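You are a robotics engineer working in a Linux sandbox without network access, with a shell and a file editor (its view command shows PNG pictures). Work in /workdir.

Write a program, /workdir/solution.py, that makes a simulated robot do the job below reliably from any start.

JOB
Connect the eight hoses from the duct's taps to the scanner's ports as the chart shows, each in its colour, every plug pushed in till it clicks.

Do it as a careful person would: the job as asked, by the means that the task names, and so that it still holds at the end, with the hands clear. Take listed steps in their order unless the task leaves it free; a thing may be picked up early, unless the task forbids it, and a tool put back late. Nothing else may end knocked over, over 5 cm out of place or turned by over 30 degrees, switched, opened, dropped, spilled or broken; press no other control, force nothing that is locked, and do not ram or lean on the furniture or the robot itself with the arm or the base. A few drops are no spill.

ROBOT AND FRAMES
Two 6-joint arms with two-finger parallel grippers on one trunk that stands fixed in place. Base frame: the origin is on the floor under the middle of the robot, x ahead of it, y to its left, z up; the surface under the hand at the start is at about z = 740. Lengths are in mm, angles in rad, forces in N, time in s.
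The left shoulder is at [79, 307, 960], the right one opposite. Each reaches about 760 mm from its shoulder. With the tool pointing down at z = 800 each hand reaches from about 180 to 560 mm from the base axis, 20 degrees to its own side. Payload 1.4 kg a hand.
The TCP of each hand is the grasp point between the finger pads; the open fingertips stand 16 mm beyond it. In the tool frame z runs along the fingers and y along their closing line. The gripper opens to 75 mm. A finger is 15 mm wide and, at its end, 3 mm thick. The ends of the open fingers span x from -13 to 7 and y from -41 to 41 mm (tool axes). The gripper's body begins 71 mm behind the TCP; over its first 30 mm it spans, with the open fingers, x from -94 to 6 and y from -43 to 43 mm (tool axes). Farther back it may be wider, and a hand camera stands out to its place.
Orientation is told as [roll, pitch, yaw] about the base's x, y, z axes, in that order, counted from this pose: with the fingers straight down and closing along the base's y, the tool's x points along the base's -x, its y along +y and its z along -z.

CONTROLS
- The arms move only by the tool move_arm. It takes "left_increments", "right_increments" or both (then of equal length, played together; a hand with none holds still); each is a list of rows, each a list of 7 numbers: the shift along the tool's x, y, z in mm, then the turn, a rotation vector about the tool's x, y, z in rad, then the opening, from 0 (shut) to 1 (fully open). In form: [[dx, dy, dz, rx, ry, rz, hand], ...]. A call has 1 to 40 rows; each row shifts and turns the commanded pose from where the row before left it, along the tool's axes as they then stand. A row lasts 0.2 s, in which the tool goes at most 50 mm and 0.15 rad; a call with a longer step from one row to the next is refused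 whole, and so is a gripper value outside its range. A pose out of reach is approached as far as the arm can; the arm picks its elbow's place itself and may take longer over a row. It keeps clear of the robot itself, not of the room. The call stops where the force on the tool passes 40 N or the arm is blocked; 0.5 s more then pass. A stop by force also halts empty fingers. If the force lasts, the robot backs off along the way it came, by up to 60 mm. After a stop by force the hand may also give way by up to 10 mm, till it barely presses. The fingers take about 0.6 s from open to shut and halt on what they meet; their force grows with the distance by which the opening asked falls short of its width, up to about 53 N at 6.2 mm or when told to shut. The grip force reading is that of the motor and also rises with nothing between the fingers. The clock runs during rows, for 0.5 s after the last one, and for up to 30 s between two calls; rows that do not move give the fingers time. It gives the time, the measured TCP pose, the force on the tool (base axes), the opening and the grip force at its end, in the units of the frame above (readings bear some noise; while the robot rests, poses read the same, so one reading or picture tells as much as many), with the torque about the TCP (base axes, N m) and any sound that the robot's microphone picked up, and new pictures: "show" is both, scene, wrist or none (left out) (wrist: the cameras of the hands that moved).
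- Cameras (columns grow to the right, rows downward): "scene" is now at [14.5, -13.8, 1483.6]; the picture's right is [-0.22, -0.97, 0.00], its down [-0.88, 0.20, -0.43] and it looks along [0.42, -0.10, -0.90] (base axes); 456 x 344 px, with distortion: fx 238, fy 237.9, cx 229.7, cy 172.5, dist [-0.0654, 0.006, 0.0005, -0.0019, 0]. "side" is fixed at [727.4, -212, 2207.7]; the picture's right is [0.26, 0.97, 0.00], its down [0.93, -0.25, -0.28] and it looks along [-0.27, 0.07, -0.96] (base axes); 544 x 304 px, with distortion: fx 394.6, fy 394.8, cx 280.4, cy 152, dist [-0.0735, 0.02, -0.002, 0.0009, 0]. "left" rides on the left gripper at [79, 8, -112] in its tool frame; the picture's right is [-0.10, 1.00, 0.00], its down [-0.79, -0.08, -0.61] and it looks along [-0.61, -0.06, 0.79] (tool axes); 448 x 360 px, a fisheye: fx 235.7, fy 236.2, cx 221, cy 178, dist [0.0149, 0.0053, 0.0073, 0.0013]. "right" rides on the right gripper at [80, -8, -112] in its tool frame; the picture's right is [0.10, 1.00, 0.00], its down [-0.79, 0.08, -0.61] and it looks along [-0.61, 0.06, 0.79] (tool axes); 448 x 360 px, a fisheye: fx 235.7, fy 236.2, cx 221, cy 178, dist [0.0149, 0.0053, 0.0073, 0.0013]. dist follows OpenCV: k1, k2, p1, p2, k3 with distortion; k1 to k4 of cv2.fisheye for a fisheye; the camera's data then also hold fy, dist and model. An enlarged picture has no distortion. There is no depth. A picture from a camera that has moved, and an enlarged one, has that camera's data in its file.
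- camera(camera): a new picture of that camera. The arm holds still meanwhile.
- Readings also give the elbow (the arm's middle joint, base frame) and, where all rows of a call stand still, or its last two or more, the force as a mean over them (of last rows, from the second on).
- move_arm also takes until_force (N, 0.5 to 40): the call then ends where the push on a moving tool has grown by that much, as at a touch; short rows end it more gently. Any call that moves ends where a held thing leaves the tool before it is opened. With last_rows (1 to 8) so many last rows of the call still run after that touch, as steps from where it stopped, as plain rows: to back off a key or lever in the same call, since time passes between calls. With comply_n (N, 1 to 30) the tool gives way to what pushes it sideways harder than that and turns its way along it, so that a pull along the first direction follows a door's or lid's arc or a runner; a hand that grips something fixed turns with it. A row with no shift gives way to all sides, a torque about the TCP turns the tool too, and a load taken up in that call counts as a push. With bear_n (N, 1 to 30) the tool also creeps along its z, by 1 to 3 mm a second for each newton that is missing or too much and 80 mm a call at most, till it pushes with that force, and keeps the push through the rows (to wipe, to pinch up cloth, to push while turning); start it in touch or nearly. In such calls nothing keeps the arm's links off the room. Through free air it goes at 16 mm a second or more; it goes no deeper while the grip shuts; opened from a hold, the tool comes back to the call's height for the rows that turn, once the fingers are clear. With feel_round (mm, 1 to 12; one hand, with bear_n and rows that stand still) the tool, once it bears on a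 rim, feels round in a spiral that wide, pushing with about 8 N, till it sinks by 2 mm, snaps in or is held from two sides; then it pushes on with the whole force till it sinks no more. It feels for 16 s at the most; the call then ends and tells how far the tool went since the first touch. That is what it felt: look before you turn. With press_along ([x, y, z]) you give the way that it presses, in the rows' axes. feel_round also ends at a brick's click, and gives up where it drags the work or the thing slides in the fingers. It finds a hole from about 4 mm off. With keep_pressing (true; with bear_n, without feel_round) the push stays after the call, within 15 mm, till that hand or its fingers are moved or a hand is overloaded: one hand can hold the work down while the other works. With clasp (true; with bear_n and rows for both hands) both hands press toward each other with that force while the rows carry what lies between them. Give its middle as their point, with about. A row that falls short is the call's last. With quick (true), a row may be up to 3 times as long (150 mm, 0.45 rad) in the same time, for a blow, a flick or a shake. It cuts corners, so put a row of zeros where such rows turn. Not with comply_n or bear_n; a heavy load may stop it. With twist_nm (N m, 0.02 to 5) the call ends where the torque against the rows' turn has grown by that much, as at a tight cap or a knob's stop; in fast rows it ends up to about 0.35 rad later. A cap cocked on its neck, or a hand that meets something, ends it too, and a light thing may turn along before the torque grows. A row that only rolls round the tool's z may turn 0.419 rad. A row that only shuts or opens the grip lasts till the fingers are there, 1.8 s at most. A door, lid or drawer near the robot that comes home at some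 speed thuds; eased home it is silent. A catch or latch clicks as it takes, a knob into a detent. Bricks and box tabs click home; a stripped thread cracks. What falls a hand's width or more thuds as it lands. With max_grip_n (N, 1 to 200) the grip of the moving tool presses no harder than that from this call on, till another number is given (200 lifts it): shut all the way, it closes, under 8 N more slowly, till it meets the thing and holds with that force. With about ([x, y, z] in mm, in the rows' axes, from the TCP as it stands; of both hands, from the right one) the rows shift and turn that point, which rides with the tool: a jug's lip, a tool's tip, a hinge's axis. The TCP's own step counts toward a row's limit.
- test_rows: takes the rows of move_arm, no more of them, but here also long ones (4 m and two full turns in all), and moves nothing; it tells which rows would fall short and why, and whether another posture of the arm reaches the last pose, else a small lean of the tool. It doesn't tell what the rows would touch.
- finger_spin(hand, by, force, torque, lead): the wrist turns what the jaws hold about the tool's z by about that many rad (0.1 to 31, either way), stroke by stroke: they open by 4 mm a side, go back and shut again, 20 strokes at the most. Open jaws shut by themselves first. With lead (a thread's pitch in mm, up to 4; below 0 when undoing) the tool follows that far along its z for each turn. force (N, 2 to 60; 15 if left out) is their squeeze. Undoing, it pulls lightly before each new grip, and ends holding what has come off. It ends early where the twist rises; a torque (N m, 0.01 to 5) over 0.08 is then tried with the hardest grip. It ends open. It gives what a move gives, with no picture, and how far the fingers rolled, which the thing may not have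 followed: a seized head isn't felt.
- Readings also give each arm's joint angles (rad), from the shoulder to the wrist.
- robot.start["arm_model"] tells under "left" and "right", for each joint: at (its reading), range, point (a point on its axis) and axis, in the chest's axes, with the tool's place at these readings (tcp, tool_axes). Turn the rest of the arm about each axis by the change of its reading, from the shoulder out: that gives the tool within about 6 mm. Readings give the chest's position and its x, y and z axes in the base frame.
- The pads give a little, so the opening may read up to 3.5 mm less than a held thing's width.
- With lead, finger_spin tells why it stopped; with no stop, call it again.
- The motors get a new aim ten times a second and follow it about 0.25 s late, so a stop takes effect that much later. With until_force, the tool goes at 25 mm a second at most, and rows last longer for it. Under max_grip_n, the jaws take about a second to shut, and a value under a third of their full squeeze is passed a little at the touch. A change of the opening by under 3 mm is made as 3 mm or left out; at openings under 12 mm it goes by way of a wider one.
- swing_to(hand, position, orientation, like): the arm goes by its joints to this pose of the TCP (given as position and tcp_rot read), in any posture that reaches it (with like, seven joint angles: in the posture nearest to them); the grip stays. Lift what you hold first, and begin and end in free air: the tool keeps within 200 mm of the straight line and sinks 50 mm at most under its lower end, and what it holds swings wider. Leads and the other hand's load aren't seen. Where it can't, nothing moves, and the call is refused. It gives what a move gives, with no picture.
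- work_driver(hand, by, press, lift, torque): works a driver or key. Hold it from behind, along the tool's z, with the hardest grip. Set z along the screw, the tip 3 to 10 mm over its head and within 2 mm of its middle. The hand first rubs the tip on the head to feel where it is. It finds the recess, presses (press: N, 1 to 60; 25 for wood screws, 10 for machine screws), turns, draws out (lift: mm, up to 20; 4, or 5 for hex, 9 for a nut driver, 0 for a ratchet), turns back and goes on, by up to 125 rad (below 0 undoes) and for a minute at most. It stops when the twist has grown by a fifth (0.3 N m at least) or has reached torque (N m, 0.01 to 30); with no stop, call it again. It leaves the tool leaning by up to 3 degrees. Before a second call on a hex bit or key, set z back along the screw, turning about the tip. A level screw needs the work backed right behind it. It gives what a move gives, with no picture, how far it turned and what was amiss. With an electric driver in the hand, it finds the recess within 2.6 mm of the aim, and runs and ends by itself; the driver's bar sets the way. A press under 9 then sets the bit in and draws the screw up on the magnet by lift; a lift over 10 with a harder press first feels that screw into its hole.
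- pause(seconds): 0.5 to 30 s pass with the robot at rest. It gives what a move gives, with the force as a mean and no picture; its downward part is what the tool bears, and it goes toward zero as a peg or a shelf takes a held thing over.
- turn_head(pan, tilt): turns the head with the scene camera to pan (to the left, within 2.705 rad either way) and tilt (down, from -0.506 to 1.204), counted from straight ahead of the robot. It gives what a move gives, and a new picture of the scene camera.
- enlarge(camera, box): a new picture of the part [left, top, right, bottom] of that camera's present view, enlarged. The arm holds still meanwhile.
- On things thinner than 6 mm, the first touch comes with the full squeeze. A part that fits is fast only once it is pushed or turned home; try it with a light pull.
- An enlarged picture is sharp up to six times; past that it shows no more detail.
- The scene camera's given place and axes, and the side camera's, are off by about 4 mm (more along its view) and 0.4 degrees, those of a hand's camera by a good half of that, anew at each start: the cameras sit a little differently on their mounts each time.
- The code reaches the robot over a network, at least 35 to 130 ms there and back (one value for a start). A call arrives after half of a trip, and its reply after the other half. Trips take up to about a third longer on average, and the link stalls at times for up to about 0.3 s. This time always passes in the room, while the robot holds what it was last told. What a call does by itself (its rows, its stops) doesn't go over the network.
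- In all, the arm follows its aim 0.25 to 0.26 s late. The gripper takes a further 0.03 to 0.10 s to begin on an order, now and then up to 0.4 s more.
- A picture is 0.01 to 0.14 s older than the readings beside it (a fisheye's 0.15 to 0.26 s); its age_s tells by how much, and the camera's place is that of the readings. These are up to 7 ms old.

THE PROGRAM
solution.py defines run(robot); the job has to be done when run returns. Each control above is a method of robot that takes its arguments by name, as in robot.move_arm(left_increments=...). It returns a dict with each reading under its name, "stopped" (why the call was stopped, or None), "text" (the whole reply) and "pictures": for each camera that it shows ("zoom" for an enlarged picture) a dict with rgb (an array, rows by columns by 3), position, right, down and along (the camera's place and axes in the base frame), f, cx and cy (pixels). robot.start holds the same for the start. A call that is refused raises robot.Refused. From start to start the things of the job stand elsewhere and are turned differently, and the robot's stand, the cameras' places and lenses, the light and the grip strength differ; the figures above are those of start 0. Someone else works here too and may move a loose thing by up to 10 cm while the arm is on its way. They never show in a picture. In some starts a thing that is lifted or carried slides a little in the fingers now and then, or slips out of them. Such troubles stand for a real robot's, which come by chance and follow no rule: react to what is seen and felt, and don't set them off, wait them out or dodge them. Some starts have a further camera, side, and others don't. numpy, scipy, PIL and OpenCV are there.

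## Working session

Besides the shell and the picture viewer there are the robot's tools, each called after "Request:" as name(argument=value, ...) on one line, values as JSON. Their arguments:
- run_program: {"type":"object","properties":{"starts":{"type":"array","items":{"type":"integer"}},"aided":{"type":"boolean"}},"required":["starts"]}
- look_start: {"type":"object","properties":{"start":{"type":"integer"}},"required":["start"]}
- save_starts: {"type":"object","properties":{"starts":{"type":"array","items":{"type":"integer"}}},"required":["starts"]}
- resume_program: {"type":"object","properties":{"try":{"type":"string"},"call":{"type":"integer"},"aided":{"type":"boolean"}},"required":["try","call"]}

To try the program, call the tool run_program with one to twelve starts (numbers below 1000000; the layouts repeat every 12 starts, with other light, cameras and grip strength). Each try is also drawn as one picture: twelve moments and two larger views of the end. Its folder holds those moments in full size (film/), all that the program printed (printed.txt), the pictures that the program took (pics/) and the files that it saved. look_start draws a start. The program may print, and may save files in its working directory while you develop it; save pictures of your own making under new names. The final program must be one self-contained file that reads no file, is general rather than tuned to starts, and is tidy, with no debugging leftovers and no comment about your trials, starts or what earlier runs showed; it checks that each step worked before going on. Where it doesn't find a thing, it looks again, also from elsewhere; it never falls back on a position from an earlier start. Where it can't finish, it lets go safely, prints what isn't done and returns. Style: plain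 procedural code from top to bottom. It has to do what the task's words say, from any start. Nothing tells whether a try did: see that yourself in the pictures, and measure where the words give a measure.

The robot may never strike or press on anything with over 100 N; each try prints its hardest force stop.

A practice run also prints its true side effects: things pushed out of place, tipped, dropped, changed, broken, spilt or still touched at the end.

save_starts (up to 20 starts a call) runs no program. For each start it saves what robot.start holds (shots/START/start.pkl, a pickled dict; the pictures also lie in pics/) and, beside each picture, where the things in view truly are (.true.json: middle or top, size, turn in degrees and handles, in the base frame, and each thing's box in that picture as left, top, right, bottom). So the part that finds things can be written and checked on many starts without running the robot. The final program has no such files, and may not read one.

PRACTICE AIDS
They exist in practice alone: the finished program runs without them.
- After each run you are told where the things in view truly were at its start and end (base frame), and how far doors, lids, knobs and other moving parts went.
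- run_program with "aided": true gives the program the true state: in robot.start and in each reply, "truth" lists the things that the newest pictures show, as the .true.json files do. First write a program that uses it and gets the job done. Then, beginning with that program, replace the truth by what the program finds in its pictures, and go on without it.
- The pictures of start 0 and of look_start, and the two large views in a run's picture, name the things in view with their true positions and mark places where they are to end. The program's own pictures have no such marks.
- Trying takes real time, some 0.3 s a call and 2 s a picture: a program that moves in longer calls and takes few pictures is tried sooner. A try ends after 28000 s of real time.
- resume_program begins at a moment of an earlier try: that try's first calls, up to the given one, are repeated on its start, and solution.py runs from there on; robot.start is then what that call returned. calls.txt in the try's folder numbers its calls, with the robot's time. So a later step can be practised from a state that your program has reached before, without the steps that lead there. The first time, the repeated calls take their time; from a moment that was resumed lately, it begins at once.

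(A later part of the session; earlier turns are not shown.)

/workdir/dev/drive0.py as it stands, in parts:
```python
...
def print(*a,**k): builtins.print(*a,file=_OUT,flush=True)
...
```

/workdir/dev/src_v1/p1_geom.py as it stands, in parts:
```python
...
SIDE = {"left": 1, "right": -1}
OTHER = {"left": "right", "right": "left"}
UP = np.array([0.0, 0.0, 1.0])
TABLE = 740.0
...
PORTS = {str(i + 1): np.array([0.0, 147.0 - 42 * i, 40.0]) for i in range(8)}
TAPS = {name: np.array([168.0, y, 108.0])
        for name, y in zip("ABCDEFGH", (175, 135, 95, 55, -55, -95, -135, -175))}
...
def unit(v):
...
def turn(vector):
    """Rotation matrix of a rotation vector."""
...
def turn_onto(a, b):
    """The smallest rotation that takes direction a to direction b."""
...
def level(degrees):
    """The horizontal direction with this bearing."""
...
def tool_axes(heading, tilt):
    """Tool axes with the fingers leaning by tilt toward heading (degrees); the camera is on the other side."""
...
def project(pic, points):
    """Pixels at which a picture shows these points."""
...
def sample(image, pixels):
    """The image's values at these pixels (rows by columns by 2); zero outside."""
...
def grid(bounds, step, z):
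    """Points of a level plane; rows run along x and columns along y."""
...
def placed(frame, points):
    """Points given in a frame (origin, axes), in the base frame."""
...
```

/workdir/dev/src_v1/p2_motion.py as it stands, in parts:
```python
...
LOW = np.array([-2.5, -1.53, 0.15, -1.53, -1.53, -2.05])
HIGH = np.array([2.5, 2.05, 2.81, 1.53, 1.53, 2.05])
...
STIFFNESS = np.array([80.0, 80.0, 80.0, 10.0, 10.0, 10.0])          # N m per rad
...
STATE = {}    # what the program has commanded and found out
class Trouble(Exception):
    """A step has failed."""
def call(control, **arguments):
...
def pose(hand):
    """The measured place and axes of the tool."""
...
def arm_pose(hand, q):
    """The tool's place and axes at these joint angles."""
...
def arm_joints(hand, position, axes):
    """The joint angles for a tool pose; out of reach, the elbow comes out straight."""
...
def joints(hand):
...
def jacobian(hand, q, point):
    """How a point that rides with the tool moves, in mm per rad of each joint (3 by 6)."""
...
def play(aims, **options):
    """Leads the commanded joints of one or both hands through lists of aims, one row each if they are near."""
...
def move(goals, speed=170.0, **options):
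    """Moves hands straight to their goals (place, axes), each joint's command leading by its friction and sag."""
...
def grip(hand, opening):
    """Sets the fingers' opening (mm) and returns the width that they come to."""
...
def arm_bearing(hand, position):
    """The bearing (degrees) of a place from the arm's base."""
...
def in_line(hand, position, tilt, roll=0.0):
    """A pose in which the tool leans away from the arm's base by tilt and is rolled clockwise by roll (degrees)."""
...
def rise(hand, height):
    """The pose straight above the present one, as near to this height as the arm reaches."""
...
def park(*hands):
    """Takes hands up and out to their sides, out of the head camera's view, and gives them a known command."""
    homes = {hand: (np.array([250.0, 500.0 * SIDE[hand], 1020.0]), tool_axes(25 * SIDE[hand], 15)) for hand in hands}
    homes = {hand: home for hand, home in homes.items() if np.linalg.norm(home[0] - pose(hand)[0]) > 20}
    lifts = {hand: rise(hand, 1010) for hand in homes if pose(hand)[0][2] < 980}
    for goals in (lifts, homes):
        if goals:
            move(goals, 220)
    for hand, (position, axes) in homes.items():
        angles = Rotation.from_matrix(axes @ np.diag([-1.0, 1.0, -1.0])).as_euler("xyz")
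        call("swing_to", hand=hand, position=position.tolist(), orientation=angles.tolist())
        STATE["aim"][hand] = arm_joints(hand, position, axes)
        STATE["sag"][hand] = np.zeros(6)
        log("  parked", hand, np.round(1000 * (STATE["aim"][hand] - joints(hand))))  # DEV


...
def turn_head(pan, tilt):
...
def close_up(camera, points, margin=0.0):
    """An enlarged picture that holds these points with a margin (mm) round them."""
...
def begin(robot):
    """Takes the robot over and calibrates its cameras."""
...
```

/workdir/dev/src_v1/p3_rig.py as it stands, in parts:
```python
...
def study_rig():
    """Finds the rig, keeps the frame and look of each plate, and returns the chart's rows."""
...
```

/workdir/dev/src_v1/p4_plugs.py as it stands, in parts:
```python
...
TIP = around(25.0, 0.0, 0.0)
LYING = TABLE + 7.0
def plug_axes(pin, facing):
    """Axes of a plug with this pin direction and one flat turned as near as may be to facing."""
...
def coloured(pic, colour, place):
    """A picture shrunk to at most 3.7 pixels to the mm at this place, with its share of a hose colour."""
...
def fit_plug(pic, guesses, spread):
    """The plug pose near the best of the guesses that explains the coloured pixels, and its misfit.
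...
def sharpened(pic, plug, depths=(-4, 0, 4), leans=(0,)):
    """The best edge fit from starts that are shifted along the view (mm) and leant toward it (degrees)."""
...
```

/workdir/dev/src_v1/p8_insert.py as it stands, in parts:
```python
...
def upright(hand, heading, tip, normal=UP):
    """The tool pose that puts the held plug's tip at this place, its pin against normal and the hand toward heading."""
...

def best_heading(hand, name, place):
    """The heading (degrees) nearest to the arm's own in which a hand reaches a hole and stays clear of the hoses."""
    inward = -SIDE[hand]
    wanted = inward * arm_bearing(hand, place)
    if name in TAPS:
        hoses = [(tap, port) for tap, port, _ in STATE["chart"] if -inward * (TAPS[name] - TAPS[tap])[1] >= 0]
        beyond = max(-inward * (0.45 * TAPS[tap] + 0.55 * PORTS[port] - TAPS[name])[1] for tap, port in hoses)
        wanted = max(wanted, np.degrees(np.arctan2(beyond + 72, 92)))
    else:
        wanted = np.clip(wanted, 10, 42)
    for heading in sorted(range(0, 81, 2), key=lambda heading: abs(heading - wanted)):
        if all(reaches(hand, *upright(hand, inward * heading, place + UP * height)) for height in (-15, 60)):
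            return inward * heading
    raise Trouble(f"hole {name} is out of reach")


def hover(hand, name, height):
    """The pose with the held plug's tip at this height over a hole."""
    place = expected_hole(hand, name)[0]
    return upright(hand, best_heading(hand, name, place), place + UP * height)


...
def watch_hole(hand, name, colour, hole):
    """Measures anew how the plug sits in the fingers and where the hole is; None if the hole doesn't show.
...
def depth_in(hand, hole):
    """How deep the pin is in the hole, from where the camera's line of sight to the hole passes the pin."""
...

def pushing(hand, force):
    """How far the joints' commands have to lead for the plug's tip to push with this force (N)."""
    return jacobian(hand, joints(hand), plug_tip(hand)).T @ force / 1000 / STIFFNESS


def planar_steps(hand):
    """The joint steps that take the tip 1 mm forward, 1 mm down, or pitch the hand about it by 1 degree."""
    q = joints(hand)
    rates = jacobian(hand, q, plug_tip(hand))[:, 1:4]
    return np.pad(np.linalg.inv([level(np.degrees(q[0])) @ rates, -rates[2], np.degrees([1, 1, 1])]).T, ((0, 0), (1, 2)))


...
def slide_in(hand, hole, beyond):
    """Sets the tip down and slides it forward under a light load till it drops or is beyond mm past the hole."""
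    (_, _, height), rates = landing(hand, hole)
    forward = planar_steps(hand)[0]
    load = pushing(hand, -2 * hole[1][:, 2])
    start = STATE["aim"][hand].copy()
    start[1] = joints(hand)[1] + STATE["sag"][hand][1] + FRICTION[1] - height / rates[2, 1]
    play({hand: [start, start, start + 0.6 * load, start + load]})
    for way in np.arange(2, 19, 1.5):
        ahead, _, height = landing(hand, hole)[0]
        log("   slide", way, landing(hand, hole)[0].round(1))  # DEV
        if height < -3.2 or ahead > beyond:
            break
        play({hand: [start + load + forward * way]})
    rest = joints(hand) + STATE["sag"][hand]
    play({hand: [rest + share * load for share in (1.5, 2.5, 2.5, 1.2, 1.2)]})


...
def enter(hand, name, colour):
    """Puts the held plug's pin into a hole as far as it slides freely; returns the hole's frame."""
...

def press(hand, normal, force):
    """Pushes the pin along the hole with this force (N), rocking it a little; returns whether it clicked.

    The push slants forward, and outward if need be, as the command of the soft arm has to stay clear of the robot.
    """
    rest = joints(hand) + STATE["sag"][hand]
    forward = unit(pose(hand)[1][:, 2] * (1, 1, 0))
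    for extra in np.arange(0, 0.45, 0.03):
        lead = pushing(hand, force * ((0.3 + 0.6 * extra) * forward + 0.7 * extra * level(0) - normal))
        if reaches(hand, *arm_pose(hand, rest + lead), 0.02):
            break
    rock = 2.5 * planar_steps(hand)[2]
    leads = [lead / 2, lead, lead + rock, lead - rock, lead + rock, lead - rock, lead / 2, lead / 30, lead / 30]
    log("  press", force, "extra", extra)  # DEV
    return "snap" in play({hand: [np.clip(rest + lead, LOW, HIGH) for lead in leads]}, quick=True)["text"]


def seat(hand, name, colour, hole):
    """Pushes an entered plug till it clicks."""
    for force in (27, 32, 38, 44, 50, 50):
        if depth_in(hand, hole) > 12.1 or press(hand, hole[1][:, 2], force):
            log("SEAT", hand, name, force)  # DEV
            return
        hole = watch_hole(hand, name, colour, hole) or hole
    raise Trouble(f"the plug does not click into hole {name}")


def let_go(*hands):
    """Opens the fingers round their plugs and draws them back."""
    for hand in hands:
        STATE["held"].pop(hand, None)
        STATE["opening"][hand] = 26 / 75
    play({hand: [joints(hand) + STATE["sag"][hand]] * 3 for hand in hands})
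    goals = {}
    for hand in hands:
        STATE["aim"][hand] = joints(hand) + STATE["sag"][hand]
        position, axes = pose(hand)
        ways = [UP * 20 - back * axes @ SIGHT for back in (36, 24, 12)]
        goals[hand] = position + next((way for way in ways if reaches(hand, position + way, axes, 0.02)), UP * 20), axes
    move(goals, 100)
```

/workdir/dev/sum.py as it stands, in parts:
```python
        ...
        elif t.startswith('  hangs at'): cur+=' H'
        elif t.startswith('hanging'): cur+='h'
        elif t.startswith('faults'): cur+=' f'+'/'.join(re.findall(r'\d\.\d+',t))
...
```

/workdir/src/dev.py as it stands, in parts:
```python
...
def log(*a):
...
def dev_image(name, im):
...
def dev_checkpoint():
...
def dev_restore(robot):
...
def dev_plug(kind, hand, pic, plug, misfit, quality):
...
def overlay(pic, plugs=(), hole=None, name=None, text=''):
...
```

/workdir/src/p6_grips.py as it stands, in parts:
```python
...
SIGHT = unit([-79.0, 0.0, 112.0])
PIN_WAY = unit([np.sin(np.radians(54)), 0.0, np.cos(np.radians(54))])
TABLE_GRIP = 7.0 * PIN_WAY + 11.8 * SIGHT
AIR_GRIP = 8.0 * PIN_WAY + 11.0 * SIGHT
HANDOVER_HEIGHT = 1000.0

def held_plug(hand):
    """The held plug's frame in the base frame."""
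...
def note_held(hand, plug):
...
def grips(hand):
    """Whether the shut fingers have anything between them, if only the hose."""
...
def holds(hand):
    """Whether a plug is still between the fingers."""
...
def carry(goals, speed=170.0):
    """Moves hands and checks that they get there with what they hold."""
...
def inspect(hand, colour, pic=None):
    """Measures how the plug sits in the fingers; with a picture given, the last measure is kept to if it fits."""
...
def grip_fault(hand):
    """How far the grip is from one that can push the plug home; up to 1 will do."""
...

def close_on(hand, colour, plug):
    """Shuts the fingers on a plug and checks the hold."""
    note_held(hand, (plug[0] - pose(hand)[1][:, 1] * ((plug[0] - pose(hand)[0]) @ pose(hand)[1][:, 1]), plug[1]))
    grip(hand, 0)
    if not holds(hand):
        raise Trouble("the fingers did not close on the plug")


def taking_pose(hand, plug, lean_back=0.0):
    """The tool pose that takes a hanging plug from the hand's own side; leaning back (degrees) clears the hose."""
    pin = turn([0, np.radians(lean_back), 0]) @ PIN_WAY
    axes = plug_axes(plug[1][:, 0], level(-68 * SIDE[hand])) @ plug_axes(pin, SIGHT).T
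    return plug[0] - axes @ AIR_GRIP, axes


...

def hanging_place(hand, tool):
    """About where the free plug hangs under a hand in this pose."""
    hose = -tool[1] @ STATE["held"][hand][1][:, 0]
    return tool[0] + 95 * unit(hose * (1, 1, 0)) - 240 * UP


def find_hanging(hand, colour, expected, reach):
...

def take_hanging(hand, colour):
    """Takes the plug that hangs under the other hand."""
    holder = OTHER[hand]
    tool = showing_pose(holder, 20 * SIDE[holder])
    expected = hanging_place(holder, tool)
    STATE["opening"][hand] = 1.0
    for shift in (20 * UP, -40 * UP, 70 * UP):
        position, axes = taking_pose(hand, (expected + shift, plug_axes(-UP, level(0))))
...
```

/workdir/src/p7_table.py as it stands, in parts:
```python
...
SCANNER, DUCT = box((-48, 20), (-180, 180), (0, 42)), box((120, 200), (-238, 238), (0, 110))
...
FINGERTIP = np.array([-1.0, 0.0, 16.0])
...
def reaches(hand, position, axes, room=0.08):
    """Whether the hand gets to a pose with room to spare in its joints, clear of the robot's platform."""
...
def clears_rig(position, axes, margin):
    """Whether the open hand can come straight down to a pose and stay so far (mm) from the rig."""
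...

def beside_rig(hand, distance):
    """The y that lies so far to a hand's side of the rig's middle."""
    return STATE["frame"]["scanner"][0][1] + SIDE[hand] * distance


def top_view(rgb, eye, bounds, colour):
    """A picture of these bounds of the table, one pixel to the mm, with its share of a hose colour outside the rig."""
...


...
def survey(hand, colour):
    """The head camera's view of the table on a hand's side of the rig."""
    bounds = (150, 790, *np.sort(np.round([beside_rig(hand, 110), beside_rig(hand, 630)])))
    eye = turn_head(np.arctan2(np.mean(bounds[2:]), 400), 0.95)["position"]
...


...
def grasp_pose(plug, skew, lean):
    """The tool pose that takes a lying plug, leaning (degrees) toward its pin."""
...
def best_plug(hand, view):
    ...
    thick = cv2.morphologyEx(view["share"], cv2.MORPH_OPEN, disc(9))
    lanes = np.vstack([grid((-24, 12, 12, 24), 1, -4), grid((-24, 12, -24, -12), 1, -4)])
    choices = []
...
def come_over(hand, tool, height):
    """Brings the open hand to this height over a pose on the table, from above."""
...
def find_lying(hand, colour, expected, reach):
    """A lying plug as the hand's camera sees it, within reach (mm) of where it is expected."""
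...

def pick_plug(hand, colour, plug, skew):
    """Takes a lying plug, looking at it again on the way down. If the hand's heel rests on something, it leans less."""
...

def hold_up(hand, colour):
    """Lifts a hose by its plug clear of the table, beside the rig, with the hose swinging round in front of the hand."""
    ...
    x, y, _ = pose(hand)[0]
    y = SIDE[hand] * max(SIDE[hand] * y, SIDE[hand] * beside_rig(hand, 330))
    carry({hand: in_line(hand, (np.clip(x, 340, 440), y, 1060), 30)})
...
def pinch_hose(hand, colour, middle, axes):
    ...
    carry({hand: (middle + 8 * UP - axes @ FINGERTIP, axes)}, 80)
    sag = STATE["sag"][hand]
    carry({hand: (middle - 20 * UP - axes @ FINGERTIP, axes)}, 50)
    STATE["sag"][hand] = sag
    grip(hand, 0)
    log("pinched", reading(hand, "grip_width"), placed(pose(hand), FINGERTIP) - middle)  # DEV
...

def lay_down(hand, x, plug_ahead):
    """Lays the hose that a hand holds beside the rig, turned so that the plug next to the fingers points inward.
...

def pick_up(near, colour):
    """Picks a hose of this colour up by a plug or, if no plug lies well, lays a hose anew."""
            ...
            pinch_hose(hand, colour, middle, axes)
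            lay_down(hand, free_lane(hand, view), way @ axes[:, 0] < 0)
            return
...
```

View /workdir/tmp/m.png

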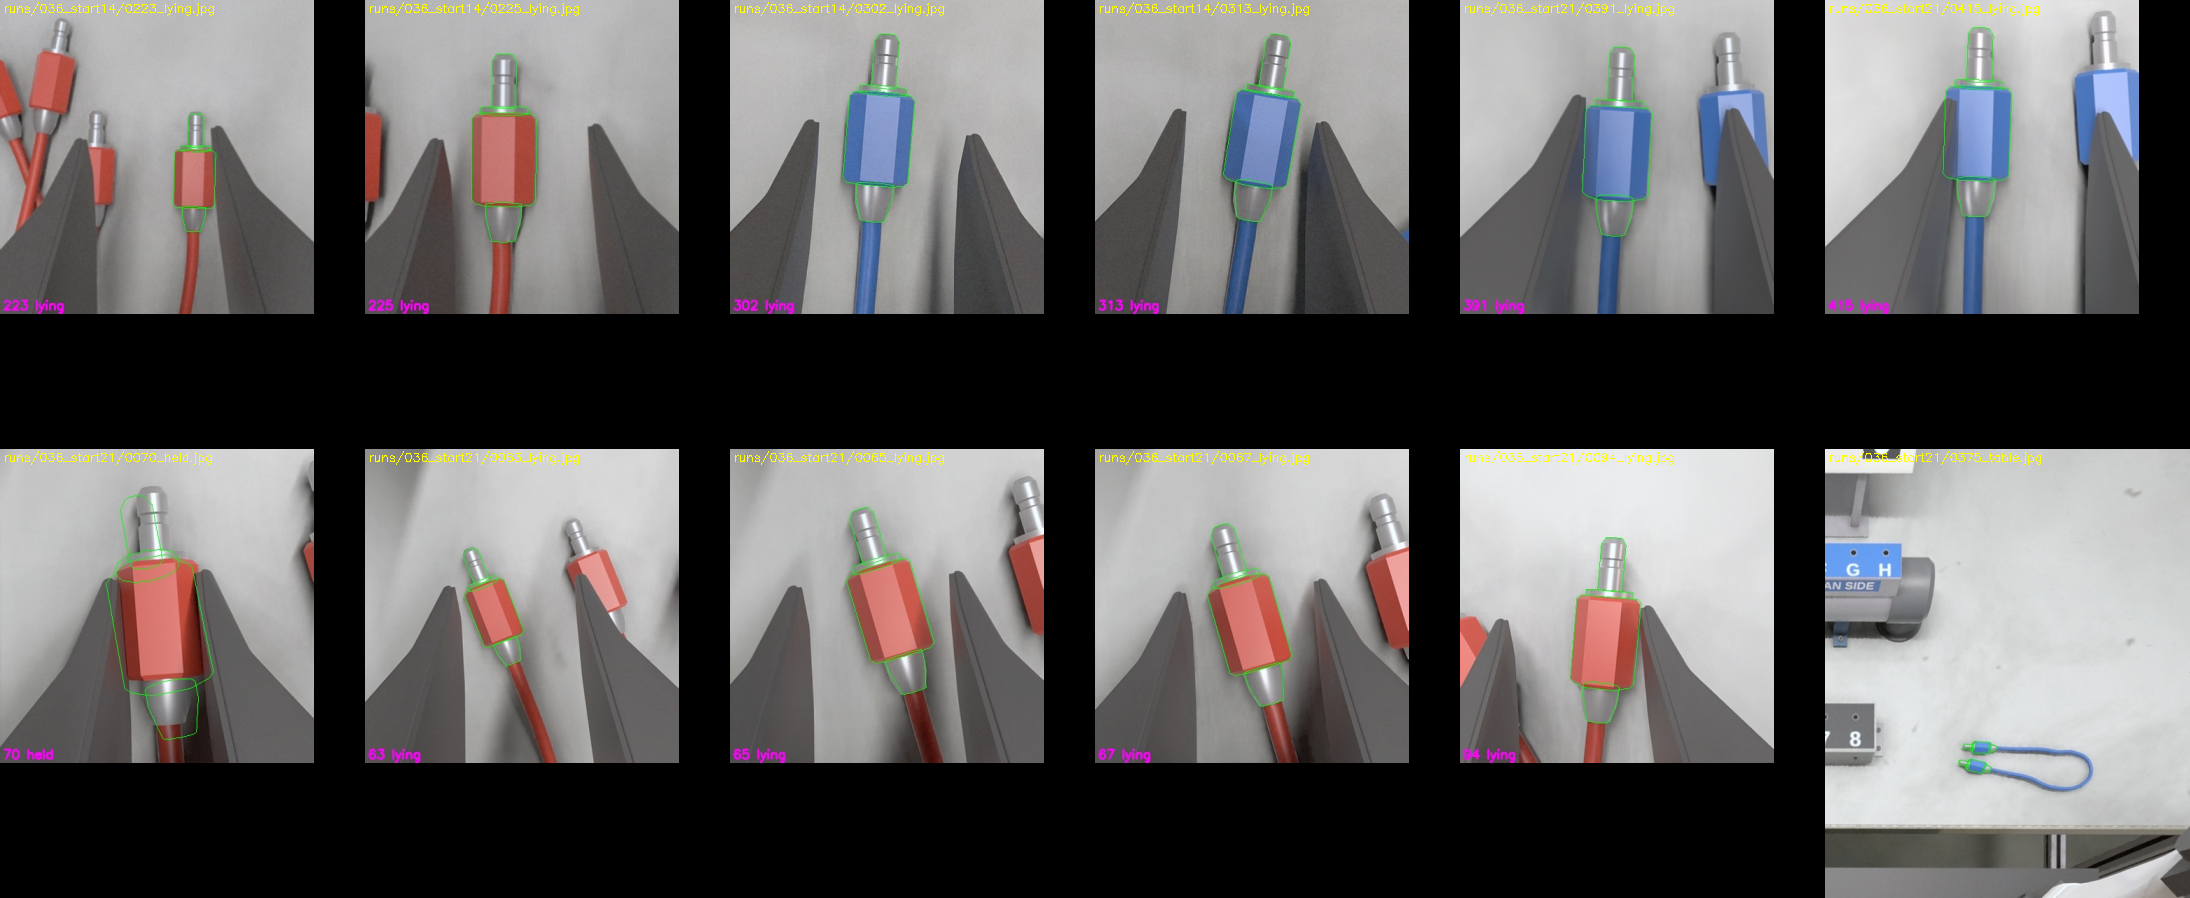

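```bash
cd /workdir; cat > dev/ed.py <<'E'
class Ed:
    def __init__(s,f): s.f='/workdir/src/'+f; s.s=open(s.f).read()
    def sub(s,a,b,new):
        i=s.s.index(a); j=s.s.index(b,i) if b else len(s.s); s.s=s.s[:i]+new+s.s[j:]; s.save(); return s
    def rep(s,a,b):
        assert s.s.count(a)==1,(s.s.count(a),a); s.s=s.s.replace(a,b); s.save(); return s
    def save(s): open(s.f,'w').write(s.s)
E
python3 - <<'E'
exec(open('/workdir/dev/ed.py').read())
e=Ed('p2_motion.py')
e.rep("(np.array([250.0, 500.0 * SIDE[hand], 1020.0]), tool_axes(25 * SIDE[hand], 15))","in_line(hand, (190, 560 * SIDE[hand], 1020), 15)")
e=Ed('p7_table.py')
e.sub('def pick_plug','def hold_up','''def touch_down(hand, tool):
    """Lowers a hand slowly to a pose at which it may meet the table; the lag of its joints then says nothing of their sag."""
    sag = STATE["sag"][hand]
    move({hand: tool}, 45)
    STATE["sag"][hand] = sag


def pick_plug(hand, colour, plug, skew):
    """Takes a lying plug, looking at it again on the way down. If the hand's heel rests on something, it leans less."""
    STATE["opening"][hand] = 27 / 75
    lean, pin_angle = 35, 55.0
    come_over(hand, grasp_pose(plug, skew, lean), 70)
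    plug = find_lying(hand, colour, plug, 34)
    for tries in range(4):
        position, axes = grasp_pose(plug, skew, lean)
        if not clears_rig(position, axes, -4):
            raise Trouble("the plug lies too near the rig")
        carry({hand: (position + 20 * UP, axes)}, 100)
        if tries:
            touch_down(hand, (position, axes))
        plug = find_lying(hand, colour, plug, 14)
        off, pin = pose(hand)[1].T @ (plug[0] - pose(hand)[0]) - TABLE_GRIP, pose(hand)[1].T @ plug[1][:, 0]
        if abs(off @ PIN_WAY) < 3.2 and abs(off[1]) < 5 and off @ SIGHT < 3.3:
            return close_on(hand, colour, plug)
        if tries and off @ SIGHT >= 3.3:
            pin_angle += 3
        lean = np.clip(lean + np.degrees(np.arctan2(pin[0], pin[2])) - pin_angle, 28, 39)
        while lean > 33 and not reaches(hand, *grasp_pose(plug, skew, lean), 0.04):
            lean -= 1
    raise Trouble("the fingers do not get down to the plug")


''')
e.rep("grid((-24, 12, 12, 24), 1, -4), grid((-24, 12, -24, -12), 1, -4)","grid((-24, 12, 11, 22), 1, -4), grid((-24, 12, -22, -11), 1, -4)")
e.rep('''    sag = STATE["sag"][hand]
    carry({hand: (middle - 20 * UP - axes @ FINGERTIP, axes)}, 50)
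    STATE["sag"][hand] = sag
''','''    touch_down(hand, (middle - 20 * UP - axes @ FINGERTIP, axes))
''')
e.sub('def beside_rig','def top_view','''def beside_rig(hand, distance, x=0.0, z=LYING):
    """The place that lies so far to a hand's side of the rig's middle, x beyond the port row and at height z."""
    return placed(STATE["frame"]["scanner"], (x, SIDE[hand] * distance, 0)) * (1, 1, 0) + z * UP


''')
e.rep("[beside_rig(hand, 110), beside_rig(hand, 630)]","[beside_rig(hand, 110)[1], beside_rig(hand, 640)[1]]")
e.rep("    y = SIDE[hand] * max(SIDE[hand] * y, SIDE[hand] * beside_rig(hand, 330))","    y = SIDE[hand] * max(SIDE[hand] * y, SIDE[hand] * beside_rig(hand, 330)[1])")
e.sub('def lay_down','def pick_up','''def bend_side(view, middle, way):
    """1 if the hose that is taken here bends round to the left of the way to its plug, else -1."""
    labels = cv2.connectedComponents((view["share"] > 0.5).astype(np.uint8))[1]
    own = (labels == labels[tuple(np.round(project(view, middle)).astype(int)[::-1])]).astype(np.float32)
    behind = grid((-100, -10, -50, 50), 1, 0)
    seen = sample(own, project(view, placed((middle, plug_axes(way, UP)), behind)))
    return 1 if (seen * behind[..., 1]).sum() > 0 else -1


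def crosswise(hand, place, plug_ahead):
    """A pose at this place that holds a pinched hose square to the arm, the plug beside the fingers pointing inward."""
    sign = -1 if plug_ahead else 1
    poses = [(place, tool_axes(arm_bearing(hand, place) + sign * SIDE[hand] * turned, sign * tilt))
             for turned in (88, 70, 50) for tilt in (10, 25, 0, 40)]
    return next((tool for tool in poses if reaches(hand, *tool)), in_line(hand, place, 55))


def lay_down(hand, x=30, plug_ahead=False, bend=0):
    """Lays the hose that a hand holds beside the rig, going sideways as it does so in order to spread the two ends.

    A hose that is still low down is first drawn out from the rig.
    """
    STATE["held"].pop(hand, None)
    aside = SIDE[hand] * bend
    first = beside_rig(hand, 400, x, 850) if pose(hand)[0][2] < 850 else beside_rig(hand, 350, x, 1220)
    for place in (first, beside_rig(hand, 390, x + 70 * aside, 990), beside_rig(hand, 430, x - 50 * aside, 778)):
        move({hand: crosswise(hand, place, plug_ahead)}, 140)
    grip(hand, 45)
    move({hand: rise(hand, 900)})


def free_lane(hand, view):
    """How far beyond the port row a hose is best laid down."""
    def cost(x):
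        middle = beside_rig(hand, 400, x)
        lane = middle + grid((-80, 80, -100, 100), 1, 0)
        return sample(view["share"], project(view, lane)).sum() + 6 * abs(middle[0] - 370)
    return min(range(-20, 161, 20), key=cost)


''')
e.rep("lay_down(hand, free_lane(hand, view), way @ axes[:, 0] < 0)","lay_down(hand, free_lane(hand, view), way @ axes[:, 0] < 0, bend_side(view, middle, way))")

e=Ed('p6_grips.py')
e.sub('def close_on','def taking_pose','''def close_on(hand, colour, plug):
    """Shuts the fingers on a plug, which they centre and straighten, and checks the hold."""
    note_held(hand, plug)
    middle, axes = STATE["held"][hand]
    STATE["held"][hand] = middle * (1, 0, 1), turn_onto(axes[:, 0], axes[:, 0] * (1, 0, 1)) @ axes
    grip(hand, 0)
    if not holds(hand):
        raise Trouble("the fingers did not close on the plug")


''')
e.sub('def taking_pose','def hanging_place','''def taking_pose(hand, plug, heading, lean_back=0.0):
    """The tool pose that takes a hanging plug from the hand's own side; leaning back (degrees) clears the hose."""
    pin = turn([0, np.radians(lean_back), 0]) @ PIN_WAY
    axes = plug_axes(plug[1][:, 0], level(-heading * SIDE[hand])) @ plug_axes(pin, SIGHT).T
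    return plug[0] - axes @ AIR_GRIP, axes


def showing_pose(hand, twist):
    """The pose in which a hand, rolled on its side, lets the hose hang down beside it, twisted by so many degrees."""
    axes = tool_axes(-72 * SIDE[hand], 82) @ turn(UP * np.radians(90 * SIDE[hand]))
    return np.array([460.0, 20.0 * SIDE[hand], HANDOVER_HEIGHT + 240]), axes @ turn(-PIN_WAY * np.radians(twist * SIDE[hand]))


''')
e.sub('def take_hanging',None,'''def spot_hanging(hand, colour, twist, heading):
    """Has the other hand show its hose, and finds the free plug from a distance."""
    tool = showing_pose(OTHER[hand], twist)
    expected = hanging_place(OTHER[hand], tool)
    STATE["opening"][hand] = 1.0
    for shift in (0 * UP, -50 * UP, 70 * UP):
        position, axes = taking_pose(hand, (expected + shift, plug_axes(-UP, level(0))), heading)
        carry({OTHER[hand]: tool, hand: (position - 140 * axes @ SIGHT, axes)})
        call("pause", seconds=1.5)
        plug = find_hanging(hand, colour, expected, 130)
        if plug is not None:
            log("  hangs at", (plug[0] - expected).round(), twist, heading)  # DEV
            return plug[0], plug_axes(-UP, level(0))
    raise Trouble("the hanging plug is not in view")


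def close_in(hand, colour, plug, heading):
    """Brings the open fingers round a hanging plug and returns its frame; None if the hose keeps it away from them."""
    for standoff, lean_back in ((60, 1), (24, 1), (0, 1), (0, 3), (0, 4.5), (0, 6), (0, 6)):
        position, axes = taking_pose(hand, plug, heading, lean_back)
        if not reaches(hand, position, axes, 0.02):
            return None
        carry({hand: (position - standoff * axes @ SIGHT, axes)}, 100)
        plug = (standoff < 30 and find_hanging(hand, colour, plug[0], 25)) or find_hanging(hand, colour, plug[0], 70)
        if plug is None:
            return None
        off = pose(hand)[1].T @ (plug[0] - pose(hand)[0]) - AIR_GRIP
        if not standoff and abs(off @ PIN_WAY) < 2.6 and -6 < off @ SIGHT < 3.5 and abs(off[1]) < 7:
            return plug
        if not standoff and off @ SIGHT > 24:
            return None
    return None


def take_hanging(hand, colour):
    """Takes the plug that hangs under the other hand; if the hose's bend is in the way, it is twisted or met from elsewhere."""
    for twist, heading in ((0, 68), (45, 68), (0, 38), (45, 38)):
        plug = close_in(hand, colour, spot_hanging(hand, colour, twist, heading), heading)
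        if plug is not None:
            close_on(hand, colour, plug)
            return inspect(hand, colour)
        position, axes = pose(hand)
        carry({hand: (position - 80 * unit(axes @ SIGHT * (1, 1, 0)), axes)})
    raise Trouble("the hanging plug does not come between the fingers")
''')

e=Ed('p8_insert.py')
e.sub('def best_heading','def hover','''def pushing(hand, q, force):
    """How far the commands have to lead these joint angles for the held plug's tip to push with this force (N)."""
    tip = placed(arm_pose(hand, q), placed(STATE["held"][hand], TIP))
    return jacobian(hand, q, tip).T @ force / 1000 / STIFFNESS


def pressing(hand, q, normal, force):
    """The lead that presses the pin into its hole with this force; None if there is no room for it.

    The push slants forward, and outward if need be, as the command of the soft arm has to stay clear of the robot.
    """
    forward = arm_pose(hand, q)[1][:, 2] * (1, 1, 0)
    for extra in (0, 0.06, 0.12, 0.18):
        lead = pushing(hand, q, force * ((0.37 + 0.75 * extra) * forward + 0.7 * extra * level(0) - normal))
        if all(reaches(hand, *arm_pose(hand, q + share * lead), 0.02) for share in (0.5, 1)):
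            return lead
    return None


def best_heading(hand, name, place):
    """The heading (degrees) nearest to the arm's own in which a hand stays clear of the hoses and has room to press."""
    inward = -SIDE[hand]
    wanted = inward * arm_bearing(hand, place)
    if name in TAPS:
        hoses = [(tap, port) for tap, port, _ in STATE["chart"] if -inward * (TAPS[name] - TAPS[tap])[1] >= 0]
        beyond = max(-inward * (0.45 * TAPS[tap] + 0.55 * PORTS[port] - TAPS[name])[1] for tap, port in hoses)
        wanted = max(wanted, np.degrees(np.arctan2(beyond + 72, 92)))
    else:
        wanted = np.clip(wanted, 10, 42)
    for force, widest in ((34, 80 if name in TAPS else 50), (15, 80), (0, 80)):
        for heading in sorted(range(0, widest + 1, 2), key=lambda heading: abs(heading - wanted)):
            low, high = (upright(hand, inward * heading, place + UP * height) for height in (-8, 60))
            if reaches(hand, *low) and reaches(hand, *high) and pressing(hand, arm_joints(hand, *low), UP, force) is not None:
                return inward * heading
    raise Trouble(f"hole {name} is out of reach")


''')
e.sub('''def pushing(hand, force):''','def planar_steps','')
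e.rep("load = pushing(hand, -2 * hole[1][:, 2])","load = pushing(hand, joints(hand), -2 * hole[1][:, 2])")
e.sub('def press(hand','def let_go','''def press(hand, normal, force):
    """Pushes the pin along its hole, rocking it a little, with as much of this force (N) as there is room for.

    Returns that force, and whether the plug clicked.
    """
    rest = joints(hand) + STATE["sag"][hand]
    for force in range(force, 0, -2):
        lead = pressing(hand, rest, normal, force)
        if lead is not None:
            rock = 2.5 * planar_steps(hand)[2]
            leads = [lead / 2, lead, lead + rock, lead - rock, lead + rock, lead - rock, lead / 2, lead / 30, lead / 30]
            log("  press", force)  # DEV
            return force, "snap" in play({hand: [np.clip(rest + lead, LOW, HIGH) for lead in leads]}, quick=True)["text"]
    return 0, False


def relax(*hands, opening):
    """Opens the fingers (mm) round plugs that stand in their holes, with the arms pushing no longer."""
    for hand in hands:
        STATE["held"].pop(hand, None)
        STATE["opening"][hand] = opening / 75
    play({hand: [joints(hand) + STATE["sag"][hand]] * 3 for hand in hands})
    for hand in hands:
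        STATE["aim"][hand] = joints(hand) + STATE["sag"][hand]


def grip_steeply(hand, colour, hole):
    """Takes a plug that stands in its hole anew, from higher up, where the wrist can push harder; returns the hole's frame."""
    plug, depth, facing = held_plug(hand), depth_in(hand, hole), unit(pose(hand)[1][:, 2] * (1, 1, 0))
    relax(hand, opening=27)
    for tries in range(4):
        axes = plug_axes(plug[1][:, 0], facing) @ plug_axes(STEEP_WAY, SIGHT).T
        carry({hand: (plug[0] - axes @ STEEP_GRIP, axes)}, 70)
        pic = close_up(hand, placed(plug, [0.7 * TIP, -0.8 * TIP]), 14)
        plug, misfit = fit_plug(coloured(pic, colour, plug[0]), [plug], [5, 5, 3, 0.1, 1, 1])
        plug, quality = sharpened(pic, plug)
        dev_plug("standing", hand, pic, plug, misfit, quality)  # DEV
        if misfit > 0.4:
            raise Trouble("the plug does not show in its hole")
        if (abs(pose(hand)[1].T @ (plug[0] - pose(hand)[0]) - STEEP_GRIP) < (2.5, 3, 3)).all():
            break
    close_on(hand, colour, plug)
    inspect(hand, colour)
    return placed(held_plug(hand), TIP - (depth, 0, 0)), hole[1]


def seat(hand, name, colour, hole):
    """Pushes an entered plug till it clicks, first as it is held and then, if need be, in a steeper grip."""
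    for steep, forces in ((False, (28, 34, 40)), (True, (32, 38, 44, 50)), (True, (44, 50, 50))):
        if steep:
            hole = grip_steeply(hand, colour, hole)
        for force in forces:
            pushed, clicked = press(hand, hole[1][:, 2], force)
            if not clicked:
                hole = watch_hole(hand, name, colour, hole) or hole
                log("  depth", depth_in(hand, hole))  # DEV
            if clicked or depth_in(hand, hole) > 12.1:
                log("SEAT", hand, name, "%d%s%s" % (pushed, "s" * steep, "?" * (not clicked)))  # DEV
                return
            if not steep and depth_in(hand, hole) < 5.5 and pushed > 20:
                carry({hand: rise(hand, pose(hand)[0][2] + 50)}, 60)
                hole = enter(hand, name, colour)
            elif not steep and depth_in(hand, hole) >= 5.5 and (pushed < force or grip_fault(hand) > 1.3):
                break
    raise Trouble(f"the plug does not click into hole {name}")


''')
e.sub('def let_go',None,'''def let_go(*hands):
    """Opens the fingers round their plugs and draws them back."""
    relax(*hands, opening=26)
    goals = {}
    for hand in hands:
        position, axes = pose(hand)
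        ways = [UP * 20 - back * axes @ SIGHT for back in (36, 24, 12)]
        goals[hand] = position + next((way for way in ways if reaches(hand, position + way, axes, 0.02)), UP * 20), axes
    move(goals, 100)
''')
e=Ed('p6_grips.py')
e.rep("HANDOVER_HEIGHT = 1000.0","""STEEP_WAY, STEEP_GRIP = unit([np.sin(np.radians(26)), 0.0, np.cos(np.radians(26))]), np.array([-1.5, 0.0, 11.0])
HANDOVER_HEIGHT = 1000.0""")
E
cat > src/p9_main.py <<'E'

# ---------------------------------------------------------------- the job

def side_by_side(near, height):
    """Carries both plugs, pins down, to in front of the robot; the near hand's is the farther out."""
    carry({hand: upright(hand, -50 * SIDE[hand], np.array([430 if hand == near else 370, 95 * SIDE[hand], height]))
           for hand in SIDE})


def secure(near, colour):
    """Gets both plugs of one hose into the two hands, each in a grip that can push it home."""
    for _ in range(9):
        holding = [hand for hand in SIDE if holds(hand)]
        if not holding:
            pick_up(near, colour)
        elif len(holding) == 1:
            take_hanging(OTHER[holding[0]], colour)
        else:
            side_by_side(near, 1020)
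            for hand in SIDE:
                inspect(hand, colour)
            worst = max(SIDE, key=grip_fault)
            log("faults", [round(grip_fault(hand), 2) for hand in SIDE])  # DEV
            if grip_fault(worst) <= 1:
                return
            side_by_side(near, 1100)
            let_go(worst)
    raise Trouble("the plugs do not sit well in the fingers")


def connect(tap, port, colour):
    """Connects one hose. Both pins are entered before either is pushed home, so that till then all can be undone."""
    near = "left" if TAPS[tap][1] > 0 else "right"
    holes = {near: tap, OTHER[near]: port}
    secure(near, colour)
    dev_checkpoint()  # DEV
    for heights in ((130, 170), (55, 55)):
        carry({hand: hover(hand, name, height) for (hand, name), height in zip(holes.items(), heights)})
    entered = {hand: enter(hand, name, colour) for hand, name in holes.items()}
    STATE["fixed"] = True
    for hand, name in holes.items():
        seat(hand, name, colour, entered[hand])
        let_go(hand)
        if hand == near:
            position, axes = pose(hand)
            move({hand: (position + 60 * UP + 40 * level(90 * SIDE[hand]), axes)})
    STATE["fixed"] = False
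    STATE["done"].append((tap, port, colour))


def recover(near):
    """After a failed step: frees hands that have no hold, and lays down a hose that isn't held by a plug."""
    if STATE.pop("fixed", False):
        return let_go(*SIDE)
    holding = [hand for hand in (near, OTHER[near]) if holds(hand)]
    aloft = holding or [hand for hand in (near, OTHER[near]) if grips(hand) and pose(hand)[0][2] > TABLE + 45][:1]
    for hand in SIDE:
        if hand not in aloft and STATE["opening"][hand] == 0:
            relax(hand, opening=30)
    move({hand: rise(hand, max(pose(hand)[0][2], 1040 if aloft else 900)) for hand in SIDE}, 100)
    if aloft and not holding:
        park(OTHER[aloft[0]])
        lay_down(aloft[0])


def run(robot):
    if not dev_restore(robot):  # DEV
        begin(robot)
        park(*SIDE)
        STATE["chart"] = sorted(study_rig(), key=lambda row: (row[2] != "red", abs(TAPS[row[0]][1])))
    for row in STATE["chart"]:
        for attempt in range(5):
            if row in STATE["done"]: break
            log("======", row); dev_checkpoint()  # DEV
            try:
                connect(*row)
            except Trouble as trouble:
                log("TROUBLE", trouble); print(row, trouble)
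                if STATE.get("fixed"): return
                recover("left" if TAPS[row[0]][1] > 0 else "right")
        if STATE["held"]: break
    park(*SIDE)
    print(len(STATE["done"]), "done")
    turn_head(0, 0.95); dev_image("end", overlay(close_up("scene", placed(STATE["frame"]["scanner"], np.r_[SCANNER, DUCT]), 20)))
E
sed -i "s/elif t.startswith('hanging'): cur+='h'/elif t.startswith('hanging'): cur+='h'\n        elif t.startswith('standing'): cur+='~'/" dev/sum.py
python3 dev/build.py
```

```text
1688 lines
```

Request:
run_program(starts=[8,16], aided=true)

```text
start 8: the program ran to its end; ended at 979 s after 699 calls; force stops 2, the hardest at 45 N; side effects: blue test hose a is still touched; picture: runs/037_start8/film.png
truly, at the start (base frame, mm): red test hose middle [343.0, 269.0, 744.0]; red hose plug middle [354.0, 166.0, 747.0], turned -161.0 degrees; red hose plug middle [394.0, 180.0, 747.0], turned -162.0 degrees; red test hose middle [275.0, 331.0, 744.0]; red hose plug middle [233.0, 238.0, 747.0], turned 167.0 degrees; red hose plug middle [272.0, 227.0, 747.0], turned 169.0 degrees; red test hose middle [425.0, 356.0, 744.0]; red hose plug middle [390.0, 259.0, 747.0], turned 172.0 degrees; red hose plug middle [432.0, 254.0, 747.0], turned 172.0 degrees; red test hose middle [530.0, 309.0, 744.0]; red hose plug middle [538.0, 206.0, 747.0], turned -163.0 degrees; red hose plug middle [578.0, 218.0, 747.0], turned -163.0 degrees; blue test hose middle [189.0, -433.0, 744.0]; blue hose plug middle [189.0, -331.0, 747.0], turned -12.0 degrees; blue hose plug middle [230.0, -339.0, 747.0], turned -12.0 degrees; blue test hose middle [293.0, -434.0, 744.0]
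truly, at the end (base frame, mm): red test hose middle [376.0, 66.0, 889.0]; red hose plug middle [455.0, 5.0, 856.0], turned 41.0 degrees; red hose plug middle [288.0, 55.0, 790.0], turned -24.0 degrees; red test hose middle [370.0, 67.0, 881.0]; red hose plug middle [287.0, 97.0, 790.0], turned -10.0 degrees; red hose plug middle [455.0, 85.0, 856.0], turned 49.0 degrees; red test hose middle [370.0, -27.0, 903.0]; red hose plug middle [455.0, 45.0, 856.0], turned 54.0 degrees; red hose plug middle [287.0, -71.0, 790.0], turned 3.0 degrees; red test hose middle [365.0, 63.0, 905.0]; red hose plug middle [455.0, 125.0, 856.0], turned 64.0 degrees; red hose plug middle [287.0, 14.0, 790.0], turned -7.0 degrees; blue test hose middle [189.0, -433.0, 744.0]; blue hose plug middle [189.0, -331.0, 747.0], turned -12.0 degrees; blue hose plug middle [230.0, -339.0, 747.0], turned -12.0 degrees; blue test hose middle [213.0, -674.0, 927.0]
('E', '7', 'blue') the fingers did not close on the plug
('E', '7', 'blue') the fingers did not close on the plug
('E', '7', 'blue') the fingers did not close on the plug
('E', '7', 'blue') the fingers did not close on the plug
('E', '7', 'blue') the fingers did not close on the plug
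4 done

start 16: the program ran to its end; ended at 915 s after 628 calls; force stops 0; side effects: blue test hose a is still touched; blue test hose b does not stay where it was left; picture: runs/037_start16/film.png
truly, at the start (base frame, mm): red test hose middle [457.0, 271.0, 745.0]; red hose plug middle [406.0, 182.0, 747.0], turned 162.0 degrees; red hose plug middle [446.0, 168.0, 747.0], turned 163.0 degrees; red test hose middle [298.0, 310.0, 744.0]; red hose plug middle [279.0, 209.0, 747.0], turned -179.0 degrees; red hose plug middle [321.0, 210.0, 747.0], turned -179.0 degrees; red test hose middle [499.0, 329.0, 744.0]; red hose plug middle [488.0, 227.0, 747.0], turned -174.0 degrees; red hose plug middle [532.0, 232.0, 747.0], turned -173.0 degrees; red test hose middle [646.0, 301.0, 744.0]; red hose plug middle [637.0, 199.0, 747.0], turned -173.0 degrees; red hose plug middle [679.0, 204.0, 747.0], turned -173.0 degrees; blue test hose middle [276.0, -393.0, 744.0]; blue hose plug middle [312.0, -297.0, 747.0], turned -32.0 degrees; blue hose plug middle [348.0, -319.0, 747.0], turned -32.0 degrees; blue test hose middle [389.0, -457.0, 744.0]
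truly, at the end (base frame, mm): red test hose middle [465.0, -20.0, 904.0]; red hose plug middle [555.0, 45.0, 856.0], turned 60.0 degrees; red hose plug middle [387.0, -71.0, 790.0], turned -24.0 degrees; red test hose middle [473.0, 45.0, 887.0]; red hose plug middle [387.0, 55.0, 790.0], turned 44.0 degrees; red hose plug middle [555.0, 5.0, 856.0], turned 42.0 degrees; red test hose middle [469.0, 108.0, 886.0]; red hose plug middle [387.0, 97.0, 790.0], turned 42.0 degrees; red hose plug middle [555.0, 85.0, 856.0], turned 51.0 degrees; red test hose middle [464.0, 61.0, 905.0]; red hose plug middle [555.0, 125.0, 856.0], turned 70.0 degrees; red hose plug middle [387.0, 13.0, 790.0], turned -16.0 degrees; blue test hose middle [238.0, -610.0, 909.0]; blue hose plug middle [185.0, -563.0, 1002.0], turned 26.0 degrees; blue hose plug middle [236.0, -592.0, 742.0], turned -74.0 degrees; blue test hose middle [389.0, -457.0, 744.0]
('E', '7', 'blue') the fingers did not close on the plug
('E', '7', 'blue') the fingers did not close on the plug
('E', '7', 'blue') the fingers did not close on the plug
('E', '7', 'blue') the fingers did not close on the plug
('E', '7', 'blue') the fingers did not close on the plug
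4 done
```

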